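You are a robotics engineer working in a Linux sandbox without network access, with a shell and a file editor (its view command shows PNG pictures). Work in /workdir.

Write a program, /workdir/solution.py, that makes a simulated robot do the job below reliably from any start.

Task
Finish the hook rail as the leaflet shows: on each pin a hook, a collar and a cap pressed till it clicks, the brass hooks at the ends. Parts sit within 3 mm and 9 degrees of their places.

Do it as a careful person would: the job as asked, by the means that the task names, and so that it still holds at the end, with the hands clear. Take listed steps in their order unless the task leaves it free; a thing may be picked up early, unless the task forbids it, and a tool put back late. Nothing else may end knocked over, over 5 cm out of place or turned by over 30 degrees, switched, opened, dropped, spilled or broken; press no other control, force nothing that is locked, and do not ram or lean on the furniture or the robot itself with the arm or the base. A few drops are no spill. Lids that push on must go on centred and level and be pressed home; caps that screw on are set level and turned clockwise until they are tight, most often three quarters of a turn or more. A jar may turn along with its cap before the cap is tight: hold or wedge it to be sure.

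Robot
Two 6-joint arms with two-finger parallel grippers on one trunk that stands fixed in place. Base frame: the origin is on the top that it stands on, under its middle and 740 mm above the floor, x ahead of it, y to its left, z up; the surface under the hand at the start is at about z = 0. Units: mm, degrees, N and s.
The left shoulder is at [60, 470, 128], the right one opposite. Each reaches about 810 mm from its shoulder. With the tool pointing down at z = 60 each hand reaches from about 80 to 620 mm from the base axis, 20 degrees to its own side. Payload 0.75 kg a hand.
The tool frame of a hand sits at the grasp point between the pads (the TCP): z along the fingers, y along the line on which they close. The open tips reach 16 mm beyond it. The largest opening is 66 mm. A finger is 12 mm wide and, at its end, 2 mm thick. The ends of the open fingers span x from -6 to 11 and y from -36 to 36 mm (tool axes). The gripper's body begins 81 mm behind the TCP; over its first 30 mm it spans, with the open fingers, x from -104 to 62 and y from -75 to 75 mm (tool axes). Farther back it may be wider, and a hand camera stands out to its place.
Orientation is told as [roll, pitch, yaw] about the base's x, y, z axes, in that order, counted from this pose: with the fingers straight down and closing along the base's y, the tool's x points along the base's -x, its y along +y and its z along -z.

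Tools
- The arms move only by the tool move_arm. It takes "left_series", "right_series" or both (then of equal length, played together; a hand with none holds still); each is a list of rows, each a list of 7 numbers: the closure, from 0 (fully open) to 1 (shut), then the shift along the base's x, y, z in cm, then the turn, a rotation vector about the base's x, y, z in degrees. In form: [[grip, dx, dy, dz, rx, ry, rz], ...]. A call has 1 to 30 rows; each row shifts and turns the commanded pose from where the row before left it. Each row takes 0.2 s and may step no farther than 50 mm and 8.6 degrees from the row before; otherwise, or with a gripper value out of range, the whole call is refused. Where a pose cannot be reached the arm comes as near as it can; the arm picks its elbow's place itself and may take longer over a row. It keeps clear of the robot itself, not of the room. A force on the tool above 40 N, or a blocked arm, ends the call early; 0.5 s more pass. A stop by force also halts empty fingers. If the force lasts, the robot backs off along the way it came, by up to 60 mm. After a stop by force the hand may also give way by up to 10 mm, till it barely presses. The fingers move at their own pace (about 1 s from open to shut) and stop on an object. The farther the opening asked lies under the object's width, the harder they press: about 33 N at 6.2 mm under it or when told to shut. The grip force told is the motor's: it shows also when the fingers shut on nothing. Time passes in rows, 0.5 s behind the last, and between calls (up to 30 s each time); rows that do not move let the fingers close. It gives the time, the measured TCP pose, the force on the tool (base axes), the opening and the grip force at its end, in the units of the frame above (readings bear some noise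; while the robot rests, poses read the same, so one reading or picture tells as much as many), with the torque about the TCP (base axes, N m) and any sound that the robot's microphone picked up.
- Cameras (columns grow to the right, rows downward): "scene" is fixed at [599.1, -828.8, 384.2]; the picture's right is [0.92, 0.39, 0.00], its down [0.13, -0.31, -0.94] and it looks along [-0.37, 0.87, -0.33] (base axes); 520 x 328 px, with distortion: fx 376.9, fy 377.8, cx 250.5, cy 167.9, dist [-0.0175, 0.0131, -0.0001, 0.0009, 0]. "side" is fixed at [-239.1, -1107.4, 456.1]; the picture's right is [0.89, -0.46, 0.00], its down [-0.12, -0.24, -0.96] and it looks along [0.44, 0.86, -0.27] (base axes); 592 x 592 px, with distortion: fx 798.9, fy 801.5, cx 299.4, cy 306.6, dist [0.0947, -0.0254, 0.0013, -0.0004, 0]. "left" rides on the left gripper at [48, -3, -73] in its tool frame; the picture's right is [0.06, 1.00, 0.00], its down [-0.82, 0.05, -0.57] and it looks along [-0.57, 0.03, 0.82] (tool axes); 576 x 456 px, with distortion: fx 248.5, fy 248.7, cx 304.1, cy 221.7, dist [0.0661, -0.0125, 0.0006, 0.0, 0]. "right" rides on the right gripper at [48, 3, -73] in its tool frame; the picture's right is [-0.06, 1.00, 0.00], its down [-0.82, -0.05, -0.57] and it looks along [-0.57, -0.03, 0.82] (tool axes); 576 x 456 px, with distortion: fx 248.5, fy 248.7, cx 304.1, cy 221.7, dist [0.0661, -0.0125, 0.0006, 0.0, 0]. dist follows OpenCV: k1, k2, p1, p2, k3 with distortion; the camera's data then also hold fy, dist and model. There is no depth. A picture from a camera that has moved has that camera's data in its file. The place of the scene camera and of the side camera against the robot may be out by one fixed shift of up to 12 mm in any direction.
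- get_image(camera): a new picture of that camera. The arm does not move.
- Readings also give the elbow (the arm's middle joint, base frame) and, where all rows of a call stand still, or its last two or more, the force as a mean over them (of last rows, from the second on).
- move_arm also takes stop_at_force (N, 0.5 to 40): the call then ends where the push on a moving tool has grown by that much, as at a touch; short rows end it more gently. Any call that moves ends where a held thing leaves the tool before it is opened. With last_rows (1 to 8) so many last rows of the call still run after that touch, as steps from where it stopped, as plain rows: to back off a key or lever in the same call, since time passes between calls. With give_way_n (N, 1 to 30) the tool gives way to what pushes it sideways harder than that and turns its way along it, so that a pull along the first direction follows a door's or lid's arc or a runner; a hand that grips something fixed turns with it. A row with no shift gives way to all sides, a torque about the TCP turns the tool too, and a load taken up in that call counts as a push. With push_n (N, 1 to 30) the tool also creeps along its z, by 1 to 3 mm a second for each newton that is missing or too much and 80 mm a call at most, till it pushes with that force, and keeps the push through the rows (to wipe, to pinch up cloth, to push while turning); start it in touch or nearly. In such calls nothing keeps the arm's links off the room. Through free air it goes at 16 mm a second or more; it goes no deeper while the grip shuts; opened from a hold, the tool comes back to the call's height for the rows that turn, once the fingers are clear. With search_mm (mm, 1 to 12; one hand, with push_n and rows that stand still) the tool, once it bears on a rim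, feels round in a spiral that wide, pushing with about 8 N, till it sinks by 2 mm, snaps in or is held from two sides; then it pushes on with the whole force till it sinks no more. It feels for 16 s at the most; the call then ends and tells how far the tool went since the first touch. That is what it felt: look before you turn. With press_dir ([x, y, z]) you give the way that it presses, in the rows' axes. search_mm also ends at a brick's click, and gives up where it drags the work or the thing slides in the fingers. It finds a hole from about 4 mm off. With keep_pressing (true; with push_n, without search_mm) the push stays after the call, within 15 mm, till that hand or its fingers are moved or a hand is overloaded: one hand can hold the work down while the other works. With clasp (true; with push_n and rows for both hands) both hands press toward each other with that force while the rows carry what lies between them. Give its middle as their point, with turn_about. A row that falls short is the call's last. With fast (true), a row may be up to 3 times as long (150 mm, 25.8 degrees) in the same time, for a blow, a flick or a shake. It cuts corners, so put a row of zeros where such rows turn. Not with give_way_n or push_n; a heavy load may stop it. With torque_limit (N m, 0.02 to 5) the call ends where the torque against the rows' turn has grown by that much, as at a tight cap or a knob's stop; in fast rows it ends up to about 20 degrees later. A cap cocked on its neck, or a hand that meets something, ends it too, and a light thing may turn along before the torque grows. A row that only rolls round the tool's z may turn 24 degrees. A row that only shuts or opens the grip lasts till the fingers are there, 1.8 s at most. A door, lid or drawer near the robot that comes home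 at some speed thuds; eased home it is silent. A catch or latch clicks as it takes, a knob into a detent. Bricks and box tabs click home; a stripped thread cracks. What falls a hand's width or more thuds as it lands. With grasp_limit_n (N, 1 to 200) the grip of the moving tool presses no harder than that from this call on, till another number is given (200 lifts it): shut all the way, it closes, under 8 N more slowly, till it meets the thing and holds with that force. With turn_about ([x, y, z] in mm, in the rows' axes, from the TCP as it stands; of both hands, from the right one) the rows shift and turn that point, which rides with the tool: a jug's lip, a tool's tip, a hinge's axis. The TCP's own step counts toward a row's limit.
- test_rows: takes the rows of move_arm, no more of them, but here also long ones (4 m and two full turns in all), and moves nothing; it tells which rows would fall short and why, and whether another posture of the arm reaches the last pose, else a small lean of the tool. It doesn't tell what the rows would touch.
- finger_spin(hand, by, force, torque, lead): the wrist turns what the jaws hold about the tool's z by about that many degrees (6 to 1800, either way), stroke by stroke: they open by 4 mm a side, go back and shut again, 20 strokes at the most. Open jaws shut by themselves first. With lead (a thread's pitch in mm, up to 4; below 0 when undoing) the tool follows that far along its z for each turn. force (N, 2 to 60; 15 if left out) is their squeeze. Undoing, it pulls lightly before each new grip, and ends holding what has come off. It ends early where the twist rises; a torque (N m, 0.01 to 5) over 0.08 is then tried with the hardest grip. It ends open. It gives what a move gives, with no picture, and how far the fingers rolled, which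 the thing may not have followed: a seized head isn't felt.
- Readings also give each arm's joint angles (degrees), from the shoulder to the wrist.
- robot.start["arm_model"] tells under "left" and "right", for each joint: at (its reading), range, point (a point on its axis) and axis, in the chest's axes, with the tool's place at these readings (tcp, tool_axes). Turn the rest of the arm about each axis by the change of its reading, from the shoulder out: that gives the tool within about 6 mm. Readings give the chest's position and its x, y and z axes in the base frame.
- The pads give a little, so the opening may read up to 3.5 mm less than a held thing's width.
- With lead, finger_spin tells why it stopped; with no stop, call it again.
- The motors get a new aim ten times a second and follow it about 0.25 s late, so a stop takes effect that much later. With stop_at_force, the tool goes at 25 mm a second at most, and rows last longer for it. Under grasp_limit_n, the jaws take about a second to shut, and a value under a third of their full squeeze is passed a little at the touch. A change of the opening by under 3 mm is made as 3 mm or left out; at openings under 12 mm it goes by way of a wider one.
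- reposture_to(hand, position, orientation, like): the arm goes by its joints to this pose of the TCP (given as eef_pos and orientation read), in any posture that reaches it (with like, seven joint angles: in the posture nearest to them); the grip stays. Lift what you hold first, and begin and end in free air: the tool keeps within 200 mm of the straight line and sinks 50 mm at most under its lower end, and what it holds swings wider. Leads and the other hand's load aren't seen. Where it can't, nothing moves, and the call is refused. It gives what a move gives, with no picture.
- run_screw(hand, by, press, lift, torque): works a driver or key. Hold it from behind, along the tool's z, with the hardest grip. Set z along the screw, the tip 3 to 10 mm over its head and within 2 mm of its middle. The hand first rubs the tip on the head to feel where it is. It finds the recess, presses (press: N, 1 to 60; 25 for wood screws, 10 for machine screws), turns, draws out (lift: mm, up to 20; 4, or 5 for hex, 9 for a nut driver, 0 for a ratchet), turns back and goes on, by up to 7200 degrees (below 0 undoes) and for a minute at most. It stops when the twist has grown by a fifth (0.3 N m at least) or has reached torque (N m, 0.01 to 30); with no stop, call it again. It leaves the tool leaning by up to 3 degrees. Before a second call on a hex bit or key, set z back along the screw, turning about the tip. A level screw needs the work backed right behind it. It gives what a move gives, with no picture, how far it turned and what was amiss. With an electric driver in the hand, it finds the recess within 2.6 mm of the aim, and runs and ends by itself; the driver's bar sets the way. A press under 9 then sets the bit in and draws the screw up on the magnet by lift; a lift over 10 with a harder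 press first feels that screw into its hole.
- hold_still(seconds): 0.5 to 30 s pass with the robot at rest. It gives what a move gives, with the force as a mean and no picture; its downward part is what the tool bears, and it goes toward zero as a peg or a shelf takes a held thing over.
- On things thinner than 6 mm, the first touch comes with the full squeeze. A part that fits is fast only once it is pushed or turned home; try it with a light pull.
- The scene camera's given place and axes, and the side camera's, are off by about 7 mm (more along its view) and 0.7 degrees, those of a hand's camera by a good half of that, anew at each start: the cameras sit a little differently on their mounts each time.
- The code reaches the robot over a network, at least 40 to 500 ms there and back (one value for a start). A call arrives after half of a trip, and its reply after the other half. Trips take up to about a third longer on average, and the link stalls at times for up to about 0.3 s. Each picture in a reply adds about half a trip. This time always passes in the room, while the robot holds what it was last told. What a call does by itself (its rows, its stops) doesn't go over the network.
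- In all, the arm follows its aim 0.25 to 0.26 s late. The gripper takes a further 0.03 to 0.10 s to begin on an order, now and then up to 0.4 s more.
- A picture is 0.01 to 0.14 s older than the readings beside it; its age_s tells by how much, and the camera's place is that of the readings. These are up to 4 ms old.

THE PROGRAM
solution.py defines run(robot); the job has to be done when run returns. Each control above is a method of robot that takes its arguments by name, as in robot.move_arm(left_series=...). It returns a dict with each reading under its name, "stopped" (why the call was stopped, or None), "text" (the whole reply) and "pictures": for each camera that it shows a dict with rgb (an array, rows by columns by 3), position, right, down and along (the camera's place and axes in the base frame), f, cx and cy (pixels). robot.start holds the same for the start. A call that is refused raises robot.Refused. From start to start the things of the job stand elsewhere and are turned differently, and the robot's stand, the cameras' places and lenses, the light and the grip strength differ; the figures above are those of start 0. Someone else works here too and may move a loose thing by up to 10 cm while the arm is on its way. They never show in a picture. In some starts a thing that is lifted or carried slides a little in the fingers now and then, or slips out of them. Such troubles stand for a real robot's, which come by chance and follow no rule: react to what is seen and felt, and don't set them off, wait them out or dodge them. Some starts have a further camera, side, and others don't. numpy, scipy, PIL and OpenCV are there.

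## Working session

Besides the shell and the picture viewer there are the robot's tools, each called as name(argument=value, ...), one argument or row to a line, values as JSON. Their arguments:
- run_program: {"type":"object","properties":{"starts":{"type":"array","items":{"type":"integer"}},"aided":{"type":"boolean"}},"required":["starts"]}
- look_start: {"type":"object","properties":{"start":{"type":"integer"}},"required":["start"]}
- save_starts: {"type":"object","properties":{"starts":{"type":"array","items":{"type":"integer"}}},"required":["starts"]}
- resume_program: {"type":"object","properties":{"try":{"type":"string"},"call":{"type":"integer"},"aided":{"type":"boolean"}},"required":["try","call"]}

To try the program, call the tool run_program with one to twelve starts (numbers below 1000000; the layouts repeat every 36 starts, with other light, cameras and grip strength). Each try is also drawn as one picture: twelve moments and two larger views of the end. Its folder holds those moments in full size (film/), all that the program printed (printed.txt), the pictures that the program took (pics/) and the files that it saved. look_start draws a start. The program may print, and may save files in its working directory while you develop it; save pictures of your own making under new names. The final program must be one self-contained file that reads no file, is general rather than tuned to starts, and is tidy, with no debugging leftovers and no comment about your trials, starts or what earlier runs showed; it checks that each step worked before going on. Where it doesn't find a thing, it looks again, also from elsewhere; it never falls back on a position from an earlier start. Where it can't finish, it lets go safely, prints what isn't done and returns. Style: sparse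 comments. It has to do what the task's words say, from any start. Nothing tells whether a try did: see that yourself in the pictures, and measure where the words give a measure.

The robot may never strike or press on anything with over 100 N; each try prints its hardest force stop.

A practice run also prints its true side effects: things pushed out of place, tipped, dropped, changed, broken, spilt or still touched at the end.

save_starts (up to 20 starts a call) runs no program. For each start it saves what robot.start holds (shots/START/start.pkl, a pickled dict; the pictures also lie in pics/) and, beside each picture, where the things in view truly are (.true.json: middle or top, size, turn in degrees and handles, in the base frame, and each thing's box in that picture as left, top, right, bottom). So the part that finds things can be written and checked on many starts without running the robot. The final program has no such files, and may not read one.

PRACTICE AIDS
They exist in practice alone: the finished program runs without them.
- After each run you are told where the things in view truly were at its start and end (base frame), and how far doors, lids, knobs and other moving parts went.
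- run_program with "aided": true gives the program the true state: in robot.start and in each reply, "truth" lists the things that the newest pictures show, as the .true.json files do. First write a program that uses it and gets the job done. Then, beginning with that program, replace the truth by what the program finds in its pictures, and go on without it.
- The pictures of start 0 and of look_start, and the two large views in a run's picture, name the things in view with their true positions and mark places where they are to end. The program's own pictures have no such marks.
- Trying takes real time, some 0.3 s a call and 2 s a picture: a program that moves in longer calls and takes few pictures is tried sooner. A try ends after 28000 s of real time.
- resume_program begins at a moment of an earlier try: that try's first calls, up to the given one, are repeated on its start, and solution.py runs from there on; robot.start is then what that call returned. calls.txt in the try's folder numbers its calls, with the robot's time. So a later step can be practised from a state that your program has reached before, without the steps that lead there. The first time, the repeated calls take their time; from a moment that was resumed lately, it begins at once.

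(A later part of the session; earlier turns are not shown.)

View /tmp/pins031.png

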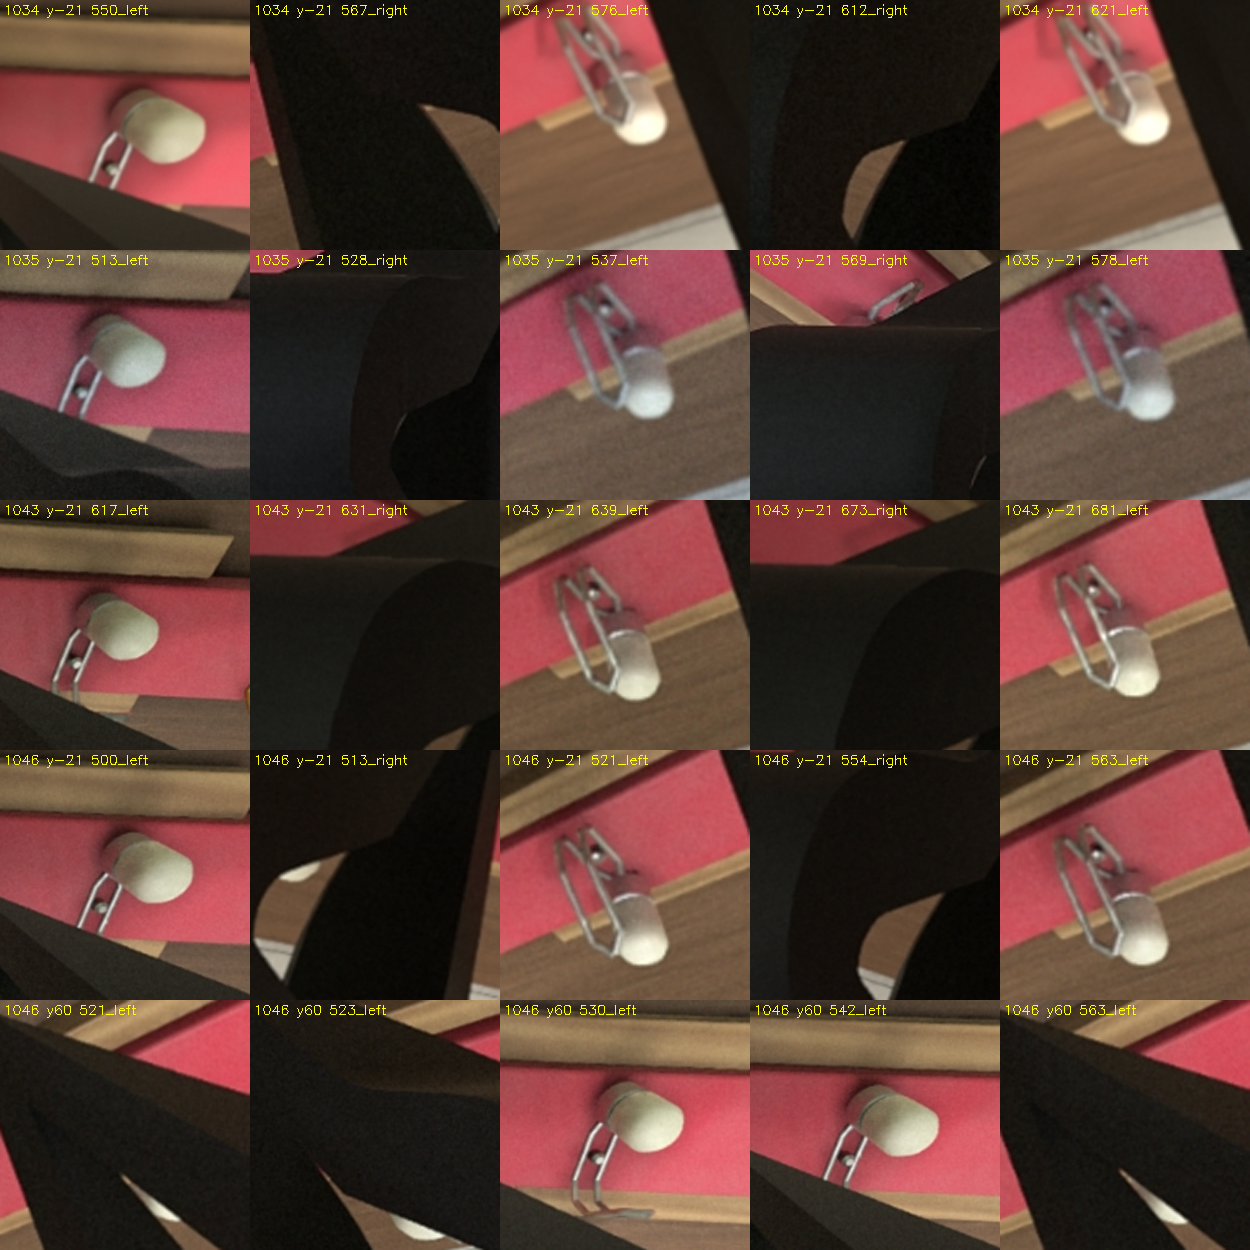

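run_program(
  starts=[1047,1048,1049,1050,1051,1052,1054,1055,1056,1057,1058,1059],
)

```text
start 1047: the program ran to its end; ended at 1569 s after 609 calls; force stops 0; side effects: none; picture: runs/032_start1047/film.png
truly, at the start (base frame, mm): tall brass hook middle [309.0, 410.0, 47.0], turned -90.0 degrees; metal collar middle [535.0, -224.0, 5.0], turned 105.0 degrees; short steel hook middle [401.0, 495.0, 38.0], turned 14.0 degrees; metal collar middle [465.0, -260.0, 23.0], turned -90.0 degrees; short steel hook middle [532.0, 450.0, 12.0], turned -172.0 degrees; metal collar middle [524.0, -272.0, 7.0], turned 80.0 degrees; short steel hook middle [483.0, 284.0, 38.0], turned -177.0 degrees; metal collar middle [425.0, -186.0, 23.0], turned -91.0 degrees; tall brass hook middle [309.0, 340.0, 47.0], turned -90.0 degrees; metal collar middle [388.0, -286.0, 23.0], turned -177.0 degrees; cream dome cap middle [369.0, -227.0, 26.0], turned -148.0 degrees; cream dome cap middle [325.0, -257.0, 26.0], turned 33.0 degrees; cream dome cap middle [307.0, -330.0, 26.0], turned -82.0 degrees; cream dome cap middle [279.0, -116.0, 26.0], turned -47.0 degrees; cream dome cap middle [280.0, -290.0, 26.0], turned -90.0 degrees; pinned red rail middle [365.0, 60.0, 36.0], turned -90.0 degrees
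truly, at the end (base frame, mm): tall brass hook middle [361.0, -100.0, 64.0], turned -90.0 degrees; metal collar middle [377.0, 60.0, 42.0], turned 24.0 degrees; short steel hook middle [361.0, -20.0, 55.0], turned -90.0 degrees; metal collar middle [377.0, -20.0, 42.0], turned -69.0 degrees; short steel hook middle [362.0, 60.0, 55.0], turned -90.0 degrees; metal collar middle [377.0, 221.0, 42.0], turned -67.0 degrees; short steel hook middle [363.0, 141.0, 55.0], turned -90.0 degrees; metal collar middle [378.0, -101.0, 42.0], turned -66.0 degrees; tall brass hook middle [363.0, 221.0, 64.0], turned -89.0 degrees; metal collar middle [377.0, 140.0, 42.0], turned 79.0 degrees; cream dome cap middle [378.0, -20.0, 55.0], turned -134.0 degrees; cream dome cap middle [377.0, 60.0, 55.0], turned -81.0 degrees; cream dome cap middle [377.0, 221.0, 55.0], turned 179.0 degrees; cream dome cap middle [378.0, -101.0, 55.0], turned 92.0 degrees; cream dome cap middle [377.0, 141.0, 55.0], turned 155.0 degrees; green cloth middle [342.0, -562.0, 19.0], its own corners [[440.0, -643.0, 1.0], [351.0, -503.0, 4.0], [385.0, -471.0, 18.0], [210.0, -664.0, 1.0]], 31% lying open
The hook rail is finished.

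start 1048: the program ran to its end; ended at 1232 s after 569 calls; force stops 0; side effects: none; picture: runs/032_start1048/film.png
truly, at the start (base frame, mm): tall brass hook middle [309.0, 360.0, 47.0], turned -90.0 degrees; metal collar middle [479.0, -230.0, 23.0], turned 20.0 degrees; short steel hook middle [476.0, 352.0, 38.0], turned -150.0 degrees; metal collar middle [426.0, -305.0, 23.0], turned 140.0 degrees; short steel hook middle [415.0, 321.0, 38.0], turned -126.0 degrees; metal collar middle [465.0, -370.0, 23.0], turned -90.0 degrees; short steel hook middle [408.0, 267.0, 38.0], turned 164.0 degrees; metal collar middle [389.0, -264.0, 23.0], turned -30.0 degrees; tall brass hook middle [309.0, 290.0, 47.0], turned -90.0 degrees; metal collar middle [410.0, -340.0, 23.0], turned -90.0 degrees; cream dome cap middle [321.0, -205.0, 26.0], turned 83.0 degrees; cream dome cap middle [305.0, -282.0, 26.0], turned -172.0 degrees; cream dome cap middle [305.0, -373.0, 26.0], turned 93.0 degrees; cream dome cap middle [207.0, -186.0, 26.0], turned -93.0 degrees; cream dome cap middle [280.0, -340.0, 26.0], turned -90.0 degrees; pinned red rail middle [365.0, 10.0, 36.0], turned -90.0 degrees
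truly, at the end (base frame, mm): tall brass hook middle [362.0, -150.0, 64.0], turned -91.0 degrees; metal collar middle [377.0, -70.0, 42.0], turned 33.0 degrees; short steel hook middle [362.0, -69.0, 55.0], turned -91.0 degrees; metal collar middle [377.0, 11.0, 42.0], turned 43.0 degrees; short steel hook middle [362.0, 11.0, 55.0], turned -90.0 degrees; metal collar middle [378.0, 172.0, 42.0], turned 174.0 degrees; short steel hook middle [363.0, 91.0, 55.0], turned -89.0 degrees; metal collar middle [377.0, -150.0, 42.0], turned -4.0 degrees; tall brass hook middle [362.0, 172.0, 64.0], turned -90.0 degrees; metal collar middle [377.0, 91.0, 42.0], turned 168.0 degrees; cream dome cap middle [377.0, -150.0, 55.0], turned -125.0 degrees; cream dome cap middle [377.0, 11.0, 55.0], turned 80.0 degrees; cream dome cap middle [378.0, 172.0, 55.0], turned -2.0 degrees; cream dome cap middle [377.0, -70.0, 55.0], turned -110.0 degrees; cream dome cap middle [378.0, 91.0, 55.0], turned 161.0 degrees; green cloth middle [343.0, -612.0, 19.0], its own corners [[441.0, -693.0, 1.0], [351.0, -553.0, 4.0], [385.0, -521.0, 18.0], [211.0, -714.0, 1.0]], 31% lying open
The hook rail is finished.

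start 1049: the program ran to its end; ended at 1229 s after 578 calls; force stops 0; side effects: none; picture: runs/032_start1049/film.png
truly, at the start (base frame, mm): tall brass hook middle [309.0, 360.0, 47.0], turned -90.0 degrees; metal collar middle [534.0, -256.0, 5.0], turned -141.0 degrees; short steel hook middle [489.0, 412.0, 38.0], turned -25.0 degrees; metal collar middle [439.0, -316.0, 23.0], turned 111.0 degrees; short steel hook middle [482.0, 346.0, 38.0], turned -113.0 degrees; metal collar middle [465.0, -370.0, 23.0], turned -90.0 degrees; short steel hook middle [535.0, 284.0, 28.0], turned -91.0 degrees; metal collar middle [410.0, -235.0, 23.0], turned -11.0 degrees; tall brass hook middle [309.0, 290.0, 47.0], turned -90.0 degrees; metal collar middle [419.0, -411.0, 23.0], turned -17.0 degrees; cream dome cap middle [372.0, -258.0, 26.0], turned 169.0 degrees; cream dome cap middle [301.0, -279.0, 26.0], turned 76.0 degrees; cream dome cap middle [383.0, -344.0, 26.0], turned 28.0 degrees; cream dome cap middle [272.0, -202.0, 26.0], turned -2.0 degrees; cream dome cap middle [282.0, -372.0, 26.0], turned -143.0 degrees; pinned red rail middle [365.0, 10.0, 36.0], turned -90.0 degrees
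truly, at the end (base frame, mm): tall brass hook middle [362.0, -151.0, 64.0], turned -90.0 degrees; metal collar middle [377.0, -70.0, 42.0], turned -114.0 degrees; short steel hook middle [361.0, 11.0, 55.0], turned -90.0 degrees; metal collar middle [378.0, 11.0, 42.0], turned -5.0 degrees; short steel hook middle [361.0, 92.0, 55.0], turned -90.0 degrees; metal collar middle [377.0, 92.0, 42.0], turned 172.0 degrees; short steel hook middle [361.0, -70.0, 55.0], turned -90.0 degrees; metal collar middle [377.0, -150.0, 42.0], turned 29.0 degrees; tall brass hook middle [361.0, 172.0, 64.0], turned -90.0 degrees; metal collar middle [377.0, 172.0, 42.0], turned -114.0 degrees; cream dome cap middle [377.0, -150.0, 55.0], turned -27.0 degrees; cream dome cap middle [377.0, 11.0, 55.0], turned -42.0 degrees; cream dome cap middle [377.0, 91.0, 55.0], turned -60.0 degrees; cream dome cap middle [377.0, -70.0, 55.0], turned -1.0 degrees; cream dome cap middle [377.0, 172.0, 55.0], turned 125.0 degrees; green cloth middle [342.0, -612.0, 19.0], its own corners [[440.0, -693.0, 1.0], [351.0, -553.0, 4.0], [385.0, -521.0, 18.0], [210.0, -714.0, 1.0]], 31% lying open
The hook rail is finished.

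start 1050: the program ran to its end; ended at 1278 s after 569 calls; force stops 0; side effects: none; picture: runs/032_start1050/film.png
truly, at the start (base frame, mm): tall brass hook middle [309.0, 410.0, 47.0], turned -90.0 degrees; metal collar middle [494.0, -172.0, 23.0], turned -26.0 degrees; short steel hook middle [484.0, 440.0, 38.0], turned 100.0 degrees; metal collar middle [540.0, -248.0, 5.0], turned -73.0 degrees; short steel hook middle [450.0, 365.0, 38.0], turned -136.0 degrees; metal collar middle [489.0, -328.0, 23.0], turned 147.0 degrees; short steel hook middle [568.0, 295.0, 6.0], turned 163.0 degrees; metal collar middle [431.0, -242.0, 23.0], turned 134.0 degrees; tall brass hook middle [309.0, 340.0, 47.0], turned -90.0 degrees; metal collar middle [434.0, -386.0, 7.0], turned -177.0 degrees; cream dome cap middle [374.0, -205.0, 26.0], turned 4.0 degrees; cream dome cap middle [358.0, -292.0, 26.0], turned 44.0 degrees; cream dome cap middle [334.0, -350.0, 26.0], turned -134.0 degrees; cream dome cap middle [287.0, -195.0, 26.0], turned -175.0 degrees; cream dome cap middle [280.0, -290.0, 26.0], turned -90.0 degrees; pinned red rail middle [365.0, 60.0, 36.0], turned -90.0 degrees
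truly, at the end (base frame, mm): tall brass hook middle [362.0, -100.0, 64.0], turned -90.0 degrees; metal collar middle [379.0, -100.0, 42.0], turned -1.0 degrees; short steel hook middle [362.0, 60.0, 55.0], turned -89.0 degrees; metal collar middle [378.0, 60.0, 42.0], turned -155.0 degrees; short steel hook middle [362.0, 141.0, 55.0], turned -89.0 degrees; metal collar middle [377.0, 142.0, 42.0], turned 84.0 degrees; short steel hook middle [361.0, -20.0, 55.0], turned -89.0 degrees; metal collar middle [378.0, -20.0, 42.0], turned 158.0 degrees; tall brass hook middle [361.0, 221.0, 64.0], turned -90.0 degrees; metal collar middle [377.0, 222.0, 42.0], turned 158.0 degrees; cream dome cap middle [378.0, -100.0, 55.0], turned 170.0 degrees; cream dome cap middle [378.0, 61.0, 55.0], turned -40.0 degrees; cream dome cap middle [377.0, 222.0, 55.0], turned 134.0 degrees; cream dome cap middle [378.0, -20.0, 55.0], turned -172.0 degrees; cream dome cap middle [377.0, 141.0, 55.0], turned 152.0 degrees; green cloth middle [343.0, -562.0, 19.0], its own corners [[441.0, -643.0, 1.0], [351.0, -503.0, 4.0], [385.0, -471.0, 18.0], [211.0, -664.0, 1.0]], 31% lying open
The hook rail is finished.

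start 1051: the program ran to its end; ended at 1381 s after 567 calls; force stops 0; side effects: none; picture: runs/032_start1051/film.png
truly, at the start (base frame, mm): tall brass hook middle [309.0, 410.0, 47.0], turned -90.0 degrees; metal collar middle [490.0, -176.0, 23.0], turned -40.0 degrees; short steel hook middle [398.0, 494.0, 38.0], turned -21.0 degrees; metal collar middle [478.0, -232.0, 23.0], turned 54.0 degrees; short steel hook middle [504.0, 394.0, 38.0], turned -109.0 degrees; metal collar middle [502.0, -316.0, 23.0], turned -62.0 degrees; short steel hook middle [506.0, 352.0, 38.0], turned 99.0 degrees; metal collar middle [434.0, -217.0, 23.0], turned 75.0 degrees; tall brass hook middle [309.0, 340.0, 47.0], turned -90.0 degrees; metal collar middle [432.0, -351.0, 23.0], turned -144.0 degrees; cream dome cap middle [334.0, -185.0, 26.0], turned 31.0 degrees; cream dome cap middle [367.0, -236.0, 26.0], turned -6.0 degrees; cream dome cap middle [322.0, -372.0, 26.0], turned -149.0 degrees; cream dome cap middle [279.0, -162.0, 26.0], turned -15.0 degrees; cream dome cap middle [280.0, -290.0, 26.0], turned -90.0 degrees; pinned red rail middle [365.0, 60.0, 36.0], turned -90.0 degrees
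truly, at the end (base frame, mm): tall brass hook middle [362.0, -100.0, 64.0], turned -90.0 degrees; metal collar middle [377.0, -20.0, 42.0], turned -8.0 degrees; short steel hook middle [361.0, -19.0, 55.0], turned -91.0 degrees; metal collar middle [377.0, 61.0, 42.0], turned -55.0 degrees; short steel hook middle [362.0, 61.0, 55.0], turned -90.0 degrees; metal collar middle [377.0, 142.0, 42.0], turned -155.0 degrees; short steel hook middle [362.0, 142.0, 55.0], turned -89.0 degrees; metal collar middle [378.0, -100.0, 42.0], turned 85.0 degrees; tall brass hook middle [362.0, 222.0, 64.0], turned -90.0 degrees; metal collar middle [377.0, 222.0, 42.0], turned 114.0 degrees; cream dome cap middle [377.0, -100.0, 55.0], turned -163.0 degrees; cream dome cap middle [377.0, 61.0, 55.0], turned -112.0 degrees; cream dome cap middle [378.0, 222.0, 55.0], turned 124.0 degrees; cream dome cap middle [377.0, -20.0, 55.0], turned -11.0 degrees; cream dome cap middle [377.0, 141.0, 55.0], turned 154.0 degrees; green cloth middle [343.0, -562.0, 19.0], its own corners [[441.0, -643.0, 1.0], [351.0, -503.0, 4.0], [385.0, -471.0, 18.0], [211.0, -664.0, 1.0]], 31% lying open
The hook rail is finished.

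start 1052: the program ran to its end; ended at 1537 s after 691 calls; force stops 0; side effects: none; picture: runs/032_start1052/film.png
truly, at the start (base frame, mm): tall brass hook middle [309.0, 510.0, 47.0], turned -90.0 degrees; metal collar middle [495.0, -65.0, 23.0], turned 179.0 degrees; short steel hook middle [409.0, 582.0, 38.0], turned -72.0 degrees; metal collar middle [499.0, -182.0, 23.0], turned -146.0 degrees; short steel hook middle [487.0, 523.0, 38.0], turned 2.0 degrees; metal collar middle [470.0, -254.0, 23.0], turned 56.0 degrees; short steel hook middle [504.0, 442.0, 38.0], turned 98.0 degrees; metal collar middle [435.0, -132.0, 23.0], turned 78.0 degrees; tall brass hook middle [309.0, 440.0, 47.0], turned -90.0 degrees; metal collar middle [414.0, -168.0, 23.0], turned 77.0 degrees; cream dome cap middle [369.0, -89.0, 26.0], turned -94.0 degrees; cream dome cap middle [334.0, -126.0, 26.0], turned 124.0 degrees; cream dome cap middle [367.0, -254.0, 26.0], turned -118.0 degrees; cream dome cap middle [208.0, -100.0, 26.0], turned 6.0 degrees; cream dome cap middle [244.0, -271.0, 26.0], turned -92.0 degrees; pinned red rail middle [365.0, 160.0, 36.0], turned -90.0 degrees
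truly, at the end (base frame, mm): tall brass hook middle [361.0, 322.0, 64.0], turned -90.0 degrees; metal collar middle [377.0, 0.0, 42.0], turned 51.0 degrees; short steel hook middle [360.0, 81.0, 55.0], turned -90.0 degrees; metal collar middle [377.0, 242.0, 42.0], turned 109.0 degrees; short steel hook middle [361.0, 161.0, 55.0], turned -90.0 degrees; metal collar middle [377.0, 322.0, 42.0], turned -53.0 degrees; short steel hook middle [361.0, 242.0, 55.0], turned -91.0 degrees; metal collar middle [377.0, 81.0, 42.0], turned -39.0 degrees; tall brass hook middle [362.0, 0.0, 64.0], turned -90.0 degrees; metal collar middle [377.0, 161.0, 42.0], turned -22.0 degrees; cream dome cap middle [377.0, 0.0, 55.0], turned 144.0 degrees; cream dome cap middle [377.0, 80.0, 55.0], turned 21.0 degrees; cream dome cap middle [377.0, 241.0, 55.0], turned 135.0 degrees; cream dome cap middle [377.0, 161.0, 55.0], turned -132.0 degrees; cream dome cap middle [377.0, 322.0, 55.0], turned 145.0 degrees; green cloth middle [342.0, -462.0, 19.0], its own corners [[440.0, -543.0, 1.0], [351.0, -403.0, 4.0], [385.0, -371.0, 18.0], [210.0, -564.0, 1.0]], 31% lying open
The hook rail is finished.

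start 1054: the program ran to its end; ended at 1173 s after 546 calls; force stops 0; side effects: none; picture: runs/032_start1054/film.png
truly, at the start (base frame, mm): tall brass hook middle [309.0, 410.0, 47.0], turned -90.0 degrees; metal collar middle [446.0, -166.0, 23.0], turned -1.0 degrees; short steel hook middle [432.0, 532.0, 6.0], turned -62.0 degrees; metal collar middle [449.0, -299.0, 23.0], turned -118.0 degrees; short steel hook middle [472.0, 372.0, 38.0], turned -71.0 degrees; metal collar middle [483.0, -326.0, 23.0], turned 86.0 degrees; short steel hook middle [415.0, 321.0, 38.0], turned 112.0 degrees; metal collar middle [410.0, -230.0, 23.0], turned -90.0 degrees; tall brass hook middle [309.0, 340.0, 47.0], turned -90.0 degrees; metal collar middle [429.0, -341.0, 23.0], turned -56.0 degrees; cream dome cap middle [318.0, -181.0, 26.0], turned 103.0 degrees; cream dome cap middle [377.0, -279.0, 26.0], turned -83.0 degrees; cream dome cap middle [367.0, -365.0, 26.0], turned 79.0 degrees; cream dome cap middle [280.0, -230.0, 26.0], turned -90.0 degrees; cream dome cap middle [289.0, -372.0, 26.0], turned -174.0 degrees; pinned red rail middle [365.0, 60.0, 36.0], turned -90.0 degrees
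truly, at the end (base frame, mm): tall brass hook middle [360.0, -100.0, 64.0], turned -90.0 degrees; metal collar middle [377.0, -100.0, 42.0], turned 14.0 degrees; short steel hook middle [362.0, -20.0, 55.0], turned -90.0 degrees; metal collar middle [378.0, -20.0, 42.0], turned -90.0 degrees; short steel hook middle [363.0, 61.0, 55.0], turned -91.0 degrees; metal collar middle [378.0, 141.0, 42.0], turned -32.0 degrees; short steel hook middle [362.0, 141.0, 55.0], turned -90.0 degrees; metal collar middle [377.0, 61.0, 42.0], turned 158.0 degrees; tall brass hook middle [361.0, 222.0, 64.0], turned -91.0 degrees; metal collar middle [378.0, 222.0, 42.0], turned -158.0 degrees; cream dome cap middle [377.0, -100.0, 55.0], turned -124.0 degrees; cream dome cap middle [377.0, 61.0, 55.0], turned 164.0 degrees; cream dome cap middle [377.0, 141.0, 55.0], turned -13.0 degrees; cream dome cap middle [377.0, -20.0, 55.0], turned -84.0 degrees; cream dome cap middle [377.0, 222.0, 55.0], turned 99.0 degrees; green cloth middle [342.0, -562.0, 19.0], its own corners [[440.0, -643.0, 1.0], [351.0, -503.0, 4.0], [385.0, -471.0, 18.0], [210.0, -664.0, 1.0]], 31% lying open
Setback with the collar for pin 2: the part is not where it was
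The hook rail is finished.

start 1055: the program ran to its end; ended at 1231 s after 548 calls; force stops 0; side effects: none; picture: runs/032_start1055/film.png
truly, at the start (base frame, mm): tall brass hook middle [309.0, 410.0, 47.0], turned -90.0 degrees; metal collar middle [472.0, -181.0, 23.0], turned 5.0 degrees; short steel hook middle [386.0, 469.0, 38.0], turned 31.0 degrees; metal collar middle [445.0, -292.0, 23.0], turned 178.0 degrees; short steel hook middle [472.0, 368.0, 38.0], turned 120.0 degrees; metal collar middle [481.0, -346.0, 23.0], turned 37.0 degrees; short steel hook middle [399.0, 339.0, 38.0], turned 145.0 degrees; metal collar middle [384.0, -260.0, 23.0], turned -172.0 degrees; tall brass hook middle [309.0, 340.0, 47.0], turned -90.0 degrees; metal collar middle [391.0, -318.0, 23.0], turned -64.0 degrees; cream dome cap middle [356.0, -173.0, 26.0], turned 83.0 degrees; cream dome cap middle [315.0, -232.0, 26.0], turned 18.0 degrees; cream dome cap middle [345.0, -358.0, 26.0], turned 16.0 degrees; cream dome cap middle [296.0, -170.0, 26.0], turned -154.0 degrees; cream dome cap middle [296.0, -306.0, 26.0], turned -160.0 degrees; pinned red rail middle [365.0, 60.0, 36.0], turned -90.0 degrees
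truly, at the end (base frame, mm): tall brass hook middle [360.0, -100.0, 64.0], turned -90.0 degrees; metal collar middle [377.0, -100.0, 42.0], turned 32.0 degrees; short steel hook middle [360.0, -20.0, 55.0], turned -90.0 degrees; metal collar middle [377.0, 61.0, 42.0], turned 64.0 degrees; short steel hook middle [361.0, 60.0, 55.0], turned -90.0 degrees; metal collar middle [377.0, 222.0, 42.0], turned -67.0 degrees; short steel hook middle [360.0, 141.0, 55.0], turned -90.0 degrees; metal collar middle [377.0, -19.0, 42.0], turned -147.0 degrees; tall brass hook middle [361.0, 222.0, 64.0], turned -90.0 degrees; metal collar middle [377.0, 141.0, 42.0], turned -172.0 degrees; cream dome cap middle [377.0, -100.0, 55.0], turned -178.0 degrees; cream dome cap middle [377.0, 61.0, 55.0], turned -98.0 degrees; cream dome cap middle [377.0, 222.0, 55.0], turned -85.0 degrees; cream dome cap middle [377.0, -20.0, 55.0], turned -159.0 degrees; cream dome cap middle [377.0, 141.0, 55.0], turned 90.0 degrees; green cloth middle [343.0, -562.0, 19.0], its own corners [[441.0, -643.0, 1.0], [351.0, -503.0, 4.0], [385.0, -471.0, 18.0], [211.0, -664.0, 1.0]], 31% lying open
The hook rail is finished.

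start 1056: the program ran to its end; ended at 1505 s after 586 calls; force stops 0; side effects: none; picture: runs/032_start1056/film.png
truly, at the start (base frame, mm): tall brass hook middle [309.0, 410.0, 47.0], turned -90.0 degrees; metal collar middle [465.0, -200.0, 23.0], turned -90.0 degrees; short steel hook middle [499.0, 435.0, 38.0], turned -65.0 degrees; metal collar middle [498.0, -239.0, 23.0], turned -55.0 degrees; short steel hook middle [424.0, 413.0, 38.0], turned 108.0 degrees; metal collar middle [445.0, -343.0, 23.0], turned 1.0 degrees; short steel hook middle [543.0, 308.0, 6.0], turned -96.0 degrees; metal collar middle [412.0, -262.0, 23.0], turned 145.0 degrees; tall brass hook middle [309.0, 340.0, 47.0], turned -90.0 degrees; metal collar middle [411.0, -315.0, 23.0], turned 75.0 degrees; cream dome cap middle [309.0, -156.0, 26.0], turned -12.0 degrees; cream dome cap middle [309.0, -258.0, 26.0], turned -17.0 degrees; cream dome cap middle [341.0, -308.0, 26.0], turned 99.0 degrees; cream dome cap middle [245.0, -122.0, 26.0], turned 92.0 degrees; cream dome cap middle [280.0, -290.0, 26.0], turned -90.0 degrees; pinned red rail middle [365.0, 60.0, 36.0], turned -90.0 degrees
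truly, at the end (base frame, mm): tall brass hook middle [361.0, -100.0, 64.0], turned -90.0 degrees; metal collar middle [377.0, -100.0, 42.0], turned -59.0 degrees; short steel hook middle [361.0, -19.0, 55.0], turned -90.0 degrees; metal collar middle [377.0, 61.0, 42.0], turned -161.0 degrees; short steel hook middle [360.0, 62.0, 55.0], turned -90.0 degrees; metal collar middle [377.0, 222.0, 42.0], turned -91.0 degrees; short steel hook middle [361.0, 142.0, 55.0], turned -91.0 degrees; metal collar middle [377.0, -20.0, 42.0], turned 150.0 degrees; tall brass hook middle [361.0, 222.0, 64.0], turned -91.0 degrees; metal collar middle [377.0, 142.0, 42.0], turned -23.0 degrees; cream dome cap middle [377.0, -100.0, 55.0], turned 127.0 degrees; cream dome cap middle [377.0, 61.0, 55.0], turned -125.0 degrees; cream dome cap middle [377.0, 222.0, 55.0], turned -7.0 degrees; cream dome cap middle [377.0, -20.0, 55.0], turned 155.0 degrees; cream dome cap middle [377.0, 141.0, 55.0], turned 168.0 degrees; green cloth middle [343.0, -562.0, 19.0], its own corners [[441.0, -643.0, 1.0], [351.0, -503.0, 4.0], [385.0, -471.0, 18.0], [211.0, -664.0, 1.0]], 31% lying open
The hook rail is finished.

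start 1057: the program ran to its end; ended at 1153 s after 546 calls; force stops 0; side effects: none; picture: runs/032_start1057/film.png
truly, at the start (base frame, mm): tall brass hook middle [309.0, 310.0, 47.0], turned -90.0 degrees; metal collar middle [458.0, -263.0, 23.0], turned -11.0 degrees; short steel hook middle [510.0, 385.0, 38.0], turned 62.0 degrees; metal collar middle [481.0, -333.0, 23.0], turned 8.0 degrees; short steel hook middle [432.0, 280.0, 38.0], turned -90.0 degrees; metal collar middle [445.0, -380.0, 23.0], turned 81.0 degrees; short steel hook middle [498.0, 255.0, 38.0], turned 106.0 degrees; metal collar middle [427.0, -308.0, 23.0], turned -109.0 degrees; tall brass hook middle [309.0, 240.0, 47.0], turned -90.0 degrees; metal collar middle [410.0, -390.0, 23.0], turned -90.0 degrees; cream dome cap middle [302.0, -181.0, 26.0], turned 70.0 degrees; cream dome cap middle [380.0, -324.0, 26.0], turned -89.0 degrees; cream dome cap middle [344.0, -387.0, 26.0], turned 103.0 degrees; cream dome cap middle [250.0, -293.0, 26.0], turned -116.0 degrees; cream dome cap middle [280.0, -390.0, 26.0], turned -90.0 degrees; pinned red rail middle [365.0, -40.0, 36.0], turned -90.0 degrees
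truly, at the end (base frame, mm): tall brass hook middle [362.0, -201.0, 64.0], turned -91.0 degrees; metal collar middle [378.0, -201.0, 42.0], turned -3.0 degrees; short steel hook middle [361.0, -121.0, 55.0], turned -91.0 degrees; metal collar middle [378.0, -40.0, 42.0], turned 58.0 degrees; short steel hook middle [363.0, 40.0, 55.0], turned -90.0 degrees; metal collar middle [378.0, 40.0, 42.0], turned -21.0 degrees; short steel hook middle [362.0, -41.0, 55.0], turned -90.0 degrees; metal collar middle [378.0, -121.0, 42.0], turned -95.0 degrees; tall brass hook middle [363.0, 120.0, 64.0], turned -90.0 degrees; metal collar middle [379.0, 120.0, 42.0], turned -179.0 degrees; cream dome cap middle [378.0, -202.0, 55.0], turned -112.0 degrees; cream dome cap middle [378.0, -121.0, 55.0], turned -75.0 degrees; cream dome cap middle [378.0, 40.0, 55.0], turned 4.0 degrees; cream dome cap middle [378.0, -41.0, 55.0], turned -119.0 degrees; cream dome cap middle [379.0, 120.0, 55.0], turned 173.0 degrees; green cloth middle [343.0, -662.0, 19.0], its own corners [[441.0, -743.0, 1.0], [351.0, -603.0, 4.0], [385.0, -571.0, 18.0], [211.0, -764.0, 1.0]], 31% lying open
The hook rail is finished.

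start 1058: the program ran to its end; ended at 1337 s after 569 calls; force stops 0; side effects: none; picture: runs/032_start1058/film.png
truly, at the start (base frame, mm): tall brass hook middle [309.0, 310.0, 47.0], turned -90.0 degrees; metal collar middle [430.0, -273.0, 23.0], turned -118.0 degrees; short steel hook middle [403.0, 350.0, 38.0], turned 97.0 degrees; metal collar middle [474.0, -332.0, 23.0], turned -10.0 degrees; short steel hook middle [554.0, 263.0, 6.0], turned 134.0 degrees; metal collar middle [447.0, -400.0, 23.0], turned -67.0 degrees; short steel hook middle [387.0, 182.0, 38.0], turned 65.0 degrees; metal collar middle [384.0, -318.0, 23.0], turned 167.0 degrees; tall brass hook middle [309.0, 240.0, 47.0], turned -90.0 degrees; metal collar middle [408.0, -433.0, 23.0], turned 145.0 degrees; cream dome cap middle [335.0, -300.0, 26.0], turned -90.0 degrees; cream dome cap middle [335.0, -360.0, 26.0], turned -90.0 degrees; cream dome cap middle [365.0, -381.0, 26.0], turned -162.0 degrees; cream dome cap middle [298.0, -315.0, 26.0], turned 18.0 degrees; cream dome cap middle [289.0, -447.0, 26.0], turned 117.0 degrees; pinned red rail middle [365.0, -40.0, 36.0], turned -90.0 degrees
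truly, at the end (base frame, mm): tall brass hook middle [362.0, -201.0, 64.0], turned -91.0 degrees; metal collar middle [377.0, -202.0, 42.0], turned -94.0 degrees; short steel hook middle [362.0, -121.0, 55.0], turned -90.0 degrees; metal collar middle [377.0, -41.0, 42.0], turned 1.0 degrees; short steel hook middle [361.0, -41.0, 55.0], turned -90.0 degrees; metal collar middle [377.0, 40.0, 42.0], turned -140.0 degrees; short steel hook middle [362.0, 39.0, 55.0], turned -90.0 degrees; metal collar middle [377.0, -121.0, 42.0], turned 172.0 degrees; tall brass hook middle [362.0, 121.0, 64.0], turned -90.0 degrees; metal collar middle [377.0, 121.0, 42.0], turned 89.0 degrees; cream dome cap middle [378.0, -202.0, 55.0], turned 74.0 degrees; cream dome cap middle [377.0, -41.0, 55.0], turned -68.0 degrees; cream dome cap middle [377.0, 40.0, 55.0], turned 119.0 degrees; cream dome cap middle [377.0, -121.0, 55.0], turned 92.0 degrees; cream dome cap middle [377.0, 120.0, 55.0], turned 43.0 degrees; green cloth middle [343.0, -662.0, 19.0], its own corners [[441.0, -743.0, 1.0], [351.0, -603.0, 4.0], [385.0, -571.0, 18.0], [211.0, -764.0, 1.0]], 31% lying open
The hook rail is finished.

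start 1059: the program ran to its end; ended at 1373 s after 587 calls; force stops 0; side effects: none; picture: runs/032_start1059/film.png
truly, at the start (base frame, mm): tall brass hook middle [309.0, 410.0, 47.0], turned -90.0 degrees; metal collar middle [430.0, -179.0, 23.0], turned 13.0 degrees; short steel hook middle [491.0, 484.0, 38.0], turned -150.0 degrees; metal collar middle [473.0, -228.0, 23.0], turned 129.0 degrees; short steel hook middle [508.0, 360.0, 38.0], turned -160.0 degrees; metal collar middle [465.0, -320.0, 23.0], turned -90.0 degrees; short steel hook middle [410.0, 301.0, 38.0], turned 22.0 degrees; metal collar middle [410.0, -230.0, 23.0], turned -90.0 degrees; tall brass hook middle [309.0, 340.0, 47.0], turned -90.0 degrees; metal collar middle [410.0, -290.0, 23.0], turned -90.0 degrees; cream dome cap middle [373.0, -163.0, 26.0], turned -40.0 degrees; cream dome cap middle [379.0, -233.0, 26.0], turned -62.0 degrees; cream dome cap middle [371.0, -290.0, 26.0], turned -171.0 degrees; cream dome cap middle [235.0, -187.0, 26.0], turned -2.0 degrees; cream dome cap middle [277.0, -352.0, 26.0], turned 139.0 degrees; pinned red rail middle [365.0, 60.0, 36.0], turned -90.0 degrees
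truly, at the end (base frame, mm): tall brass hook middle [362.0, -101.0, 64.0], turned -90.0 degrees; metal collar middle [378.0, -100.0, 42.0], turned 22.0 degrees; short steel hook middle [361.0, -19.0, 55.0], turned -90.0 degrees; metal collar middle [377.0, 61.0, 42.0], turned 22.0 degrees; short steel hook middle [361.0, 61.0, 55.0], turned -90.0 degrees; metal collar middle [377.0, 222.0, 42.0], turned -173.0 degrees; short steel hook middle [361.0, 142.0, 55.0], turned -90.0 degrees; metal collar middle [378.0, -20.0, 42.0], turned -69.0 degrees; tall brass hook middle [360.0, 222.0, 64.0], turned -90.0 degrees; metal collar middle [377.0, 141.0, 42.0], turned -178.0 degrees; cream dome cap middle [378.0, -100.0, 55.0], turned -137.0 degrees; cream dome cap middle [378.0, -20.0, 55.0], turned -41.0 degrees; cream dome cap middle [377.0, 141.0, 55.0], turned 83.0 degrees; cream dome cap middle [378.0, 61.0, 55.0], turned -136.0 degrees; cream dome cap middle [377.0, 222.0, 55.0], turned 67.0 degrees; green cloth middle [343.0, -562.0, 19.0], its own corners [[441.0, -643.0, 1.0], [351.0, -503.0, 4.0], [385.0, -471.0, 18.0], [211.0, -664.0, 1.0]], 31% lying open
Setback with the cap for pin 5: the part is not where it was
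The hook rail is finished.
```

```bash
cd /workdir && for d in runs/03[012]_start*; do cmp -s $d/solution.py solution.py || echo "differs $d"; grep -H -i "setback\|not done\|stopped" $d/printed.txt | sed 's#runs/##; s#/printed.txt##'; done; echo finished: $(grep -l "is finished" runs/03[012]_start*/printed.txt | wc -l)
```

```text
030_start1026:Setback with the cap for pin 5: it had to be drawn away from the cloth first
030_start1027:Setback with the steel hook for pin 3: the part did not go onto its pin
030_start1028:Setback with the steel hook for pin 2: stopped in row 1 (left hand): the held thing left the tool; the commanded pose is now the measured one
030_start1031:Setback with the collar for pin 5: the part is not where it was
030_start1038:Setback with the cap for pin 5: it had to be drawn away from the cloth first
030_start1053:Setback with the cap for pin 5: it had to be drawn away from the cloth first
031_start1034:Setback with the steel hook for pin 2: the fingers did not close on the part
031_start1039:Setback with the steel hook for pin 4: there is no room to grasp it
031_start1042:Setback with the collar for pin 3: the arm did not get to its place
032_start1054:Setback with the collar for pin 2: the part is not where it was
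032_start1059:Setback with the cap for pin 5: the part is not where it was
finished: 36
```

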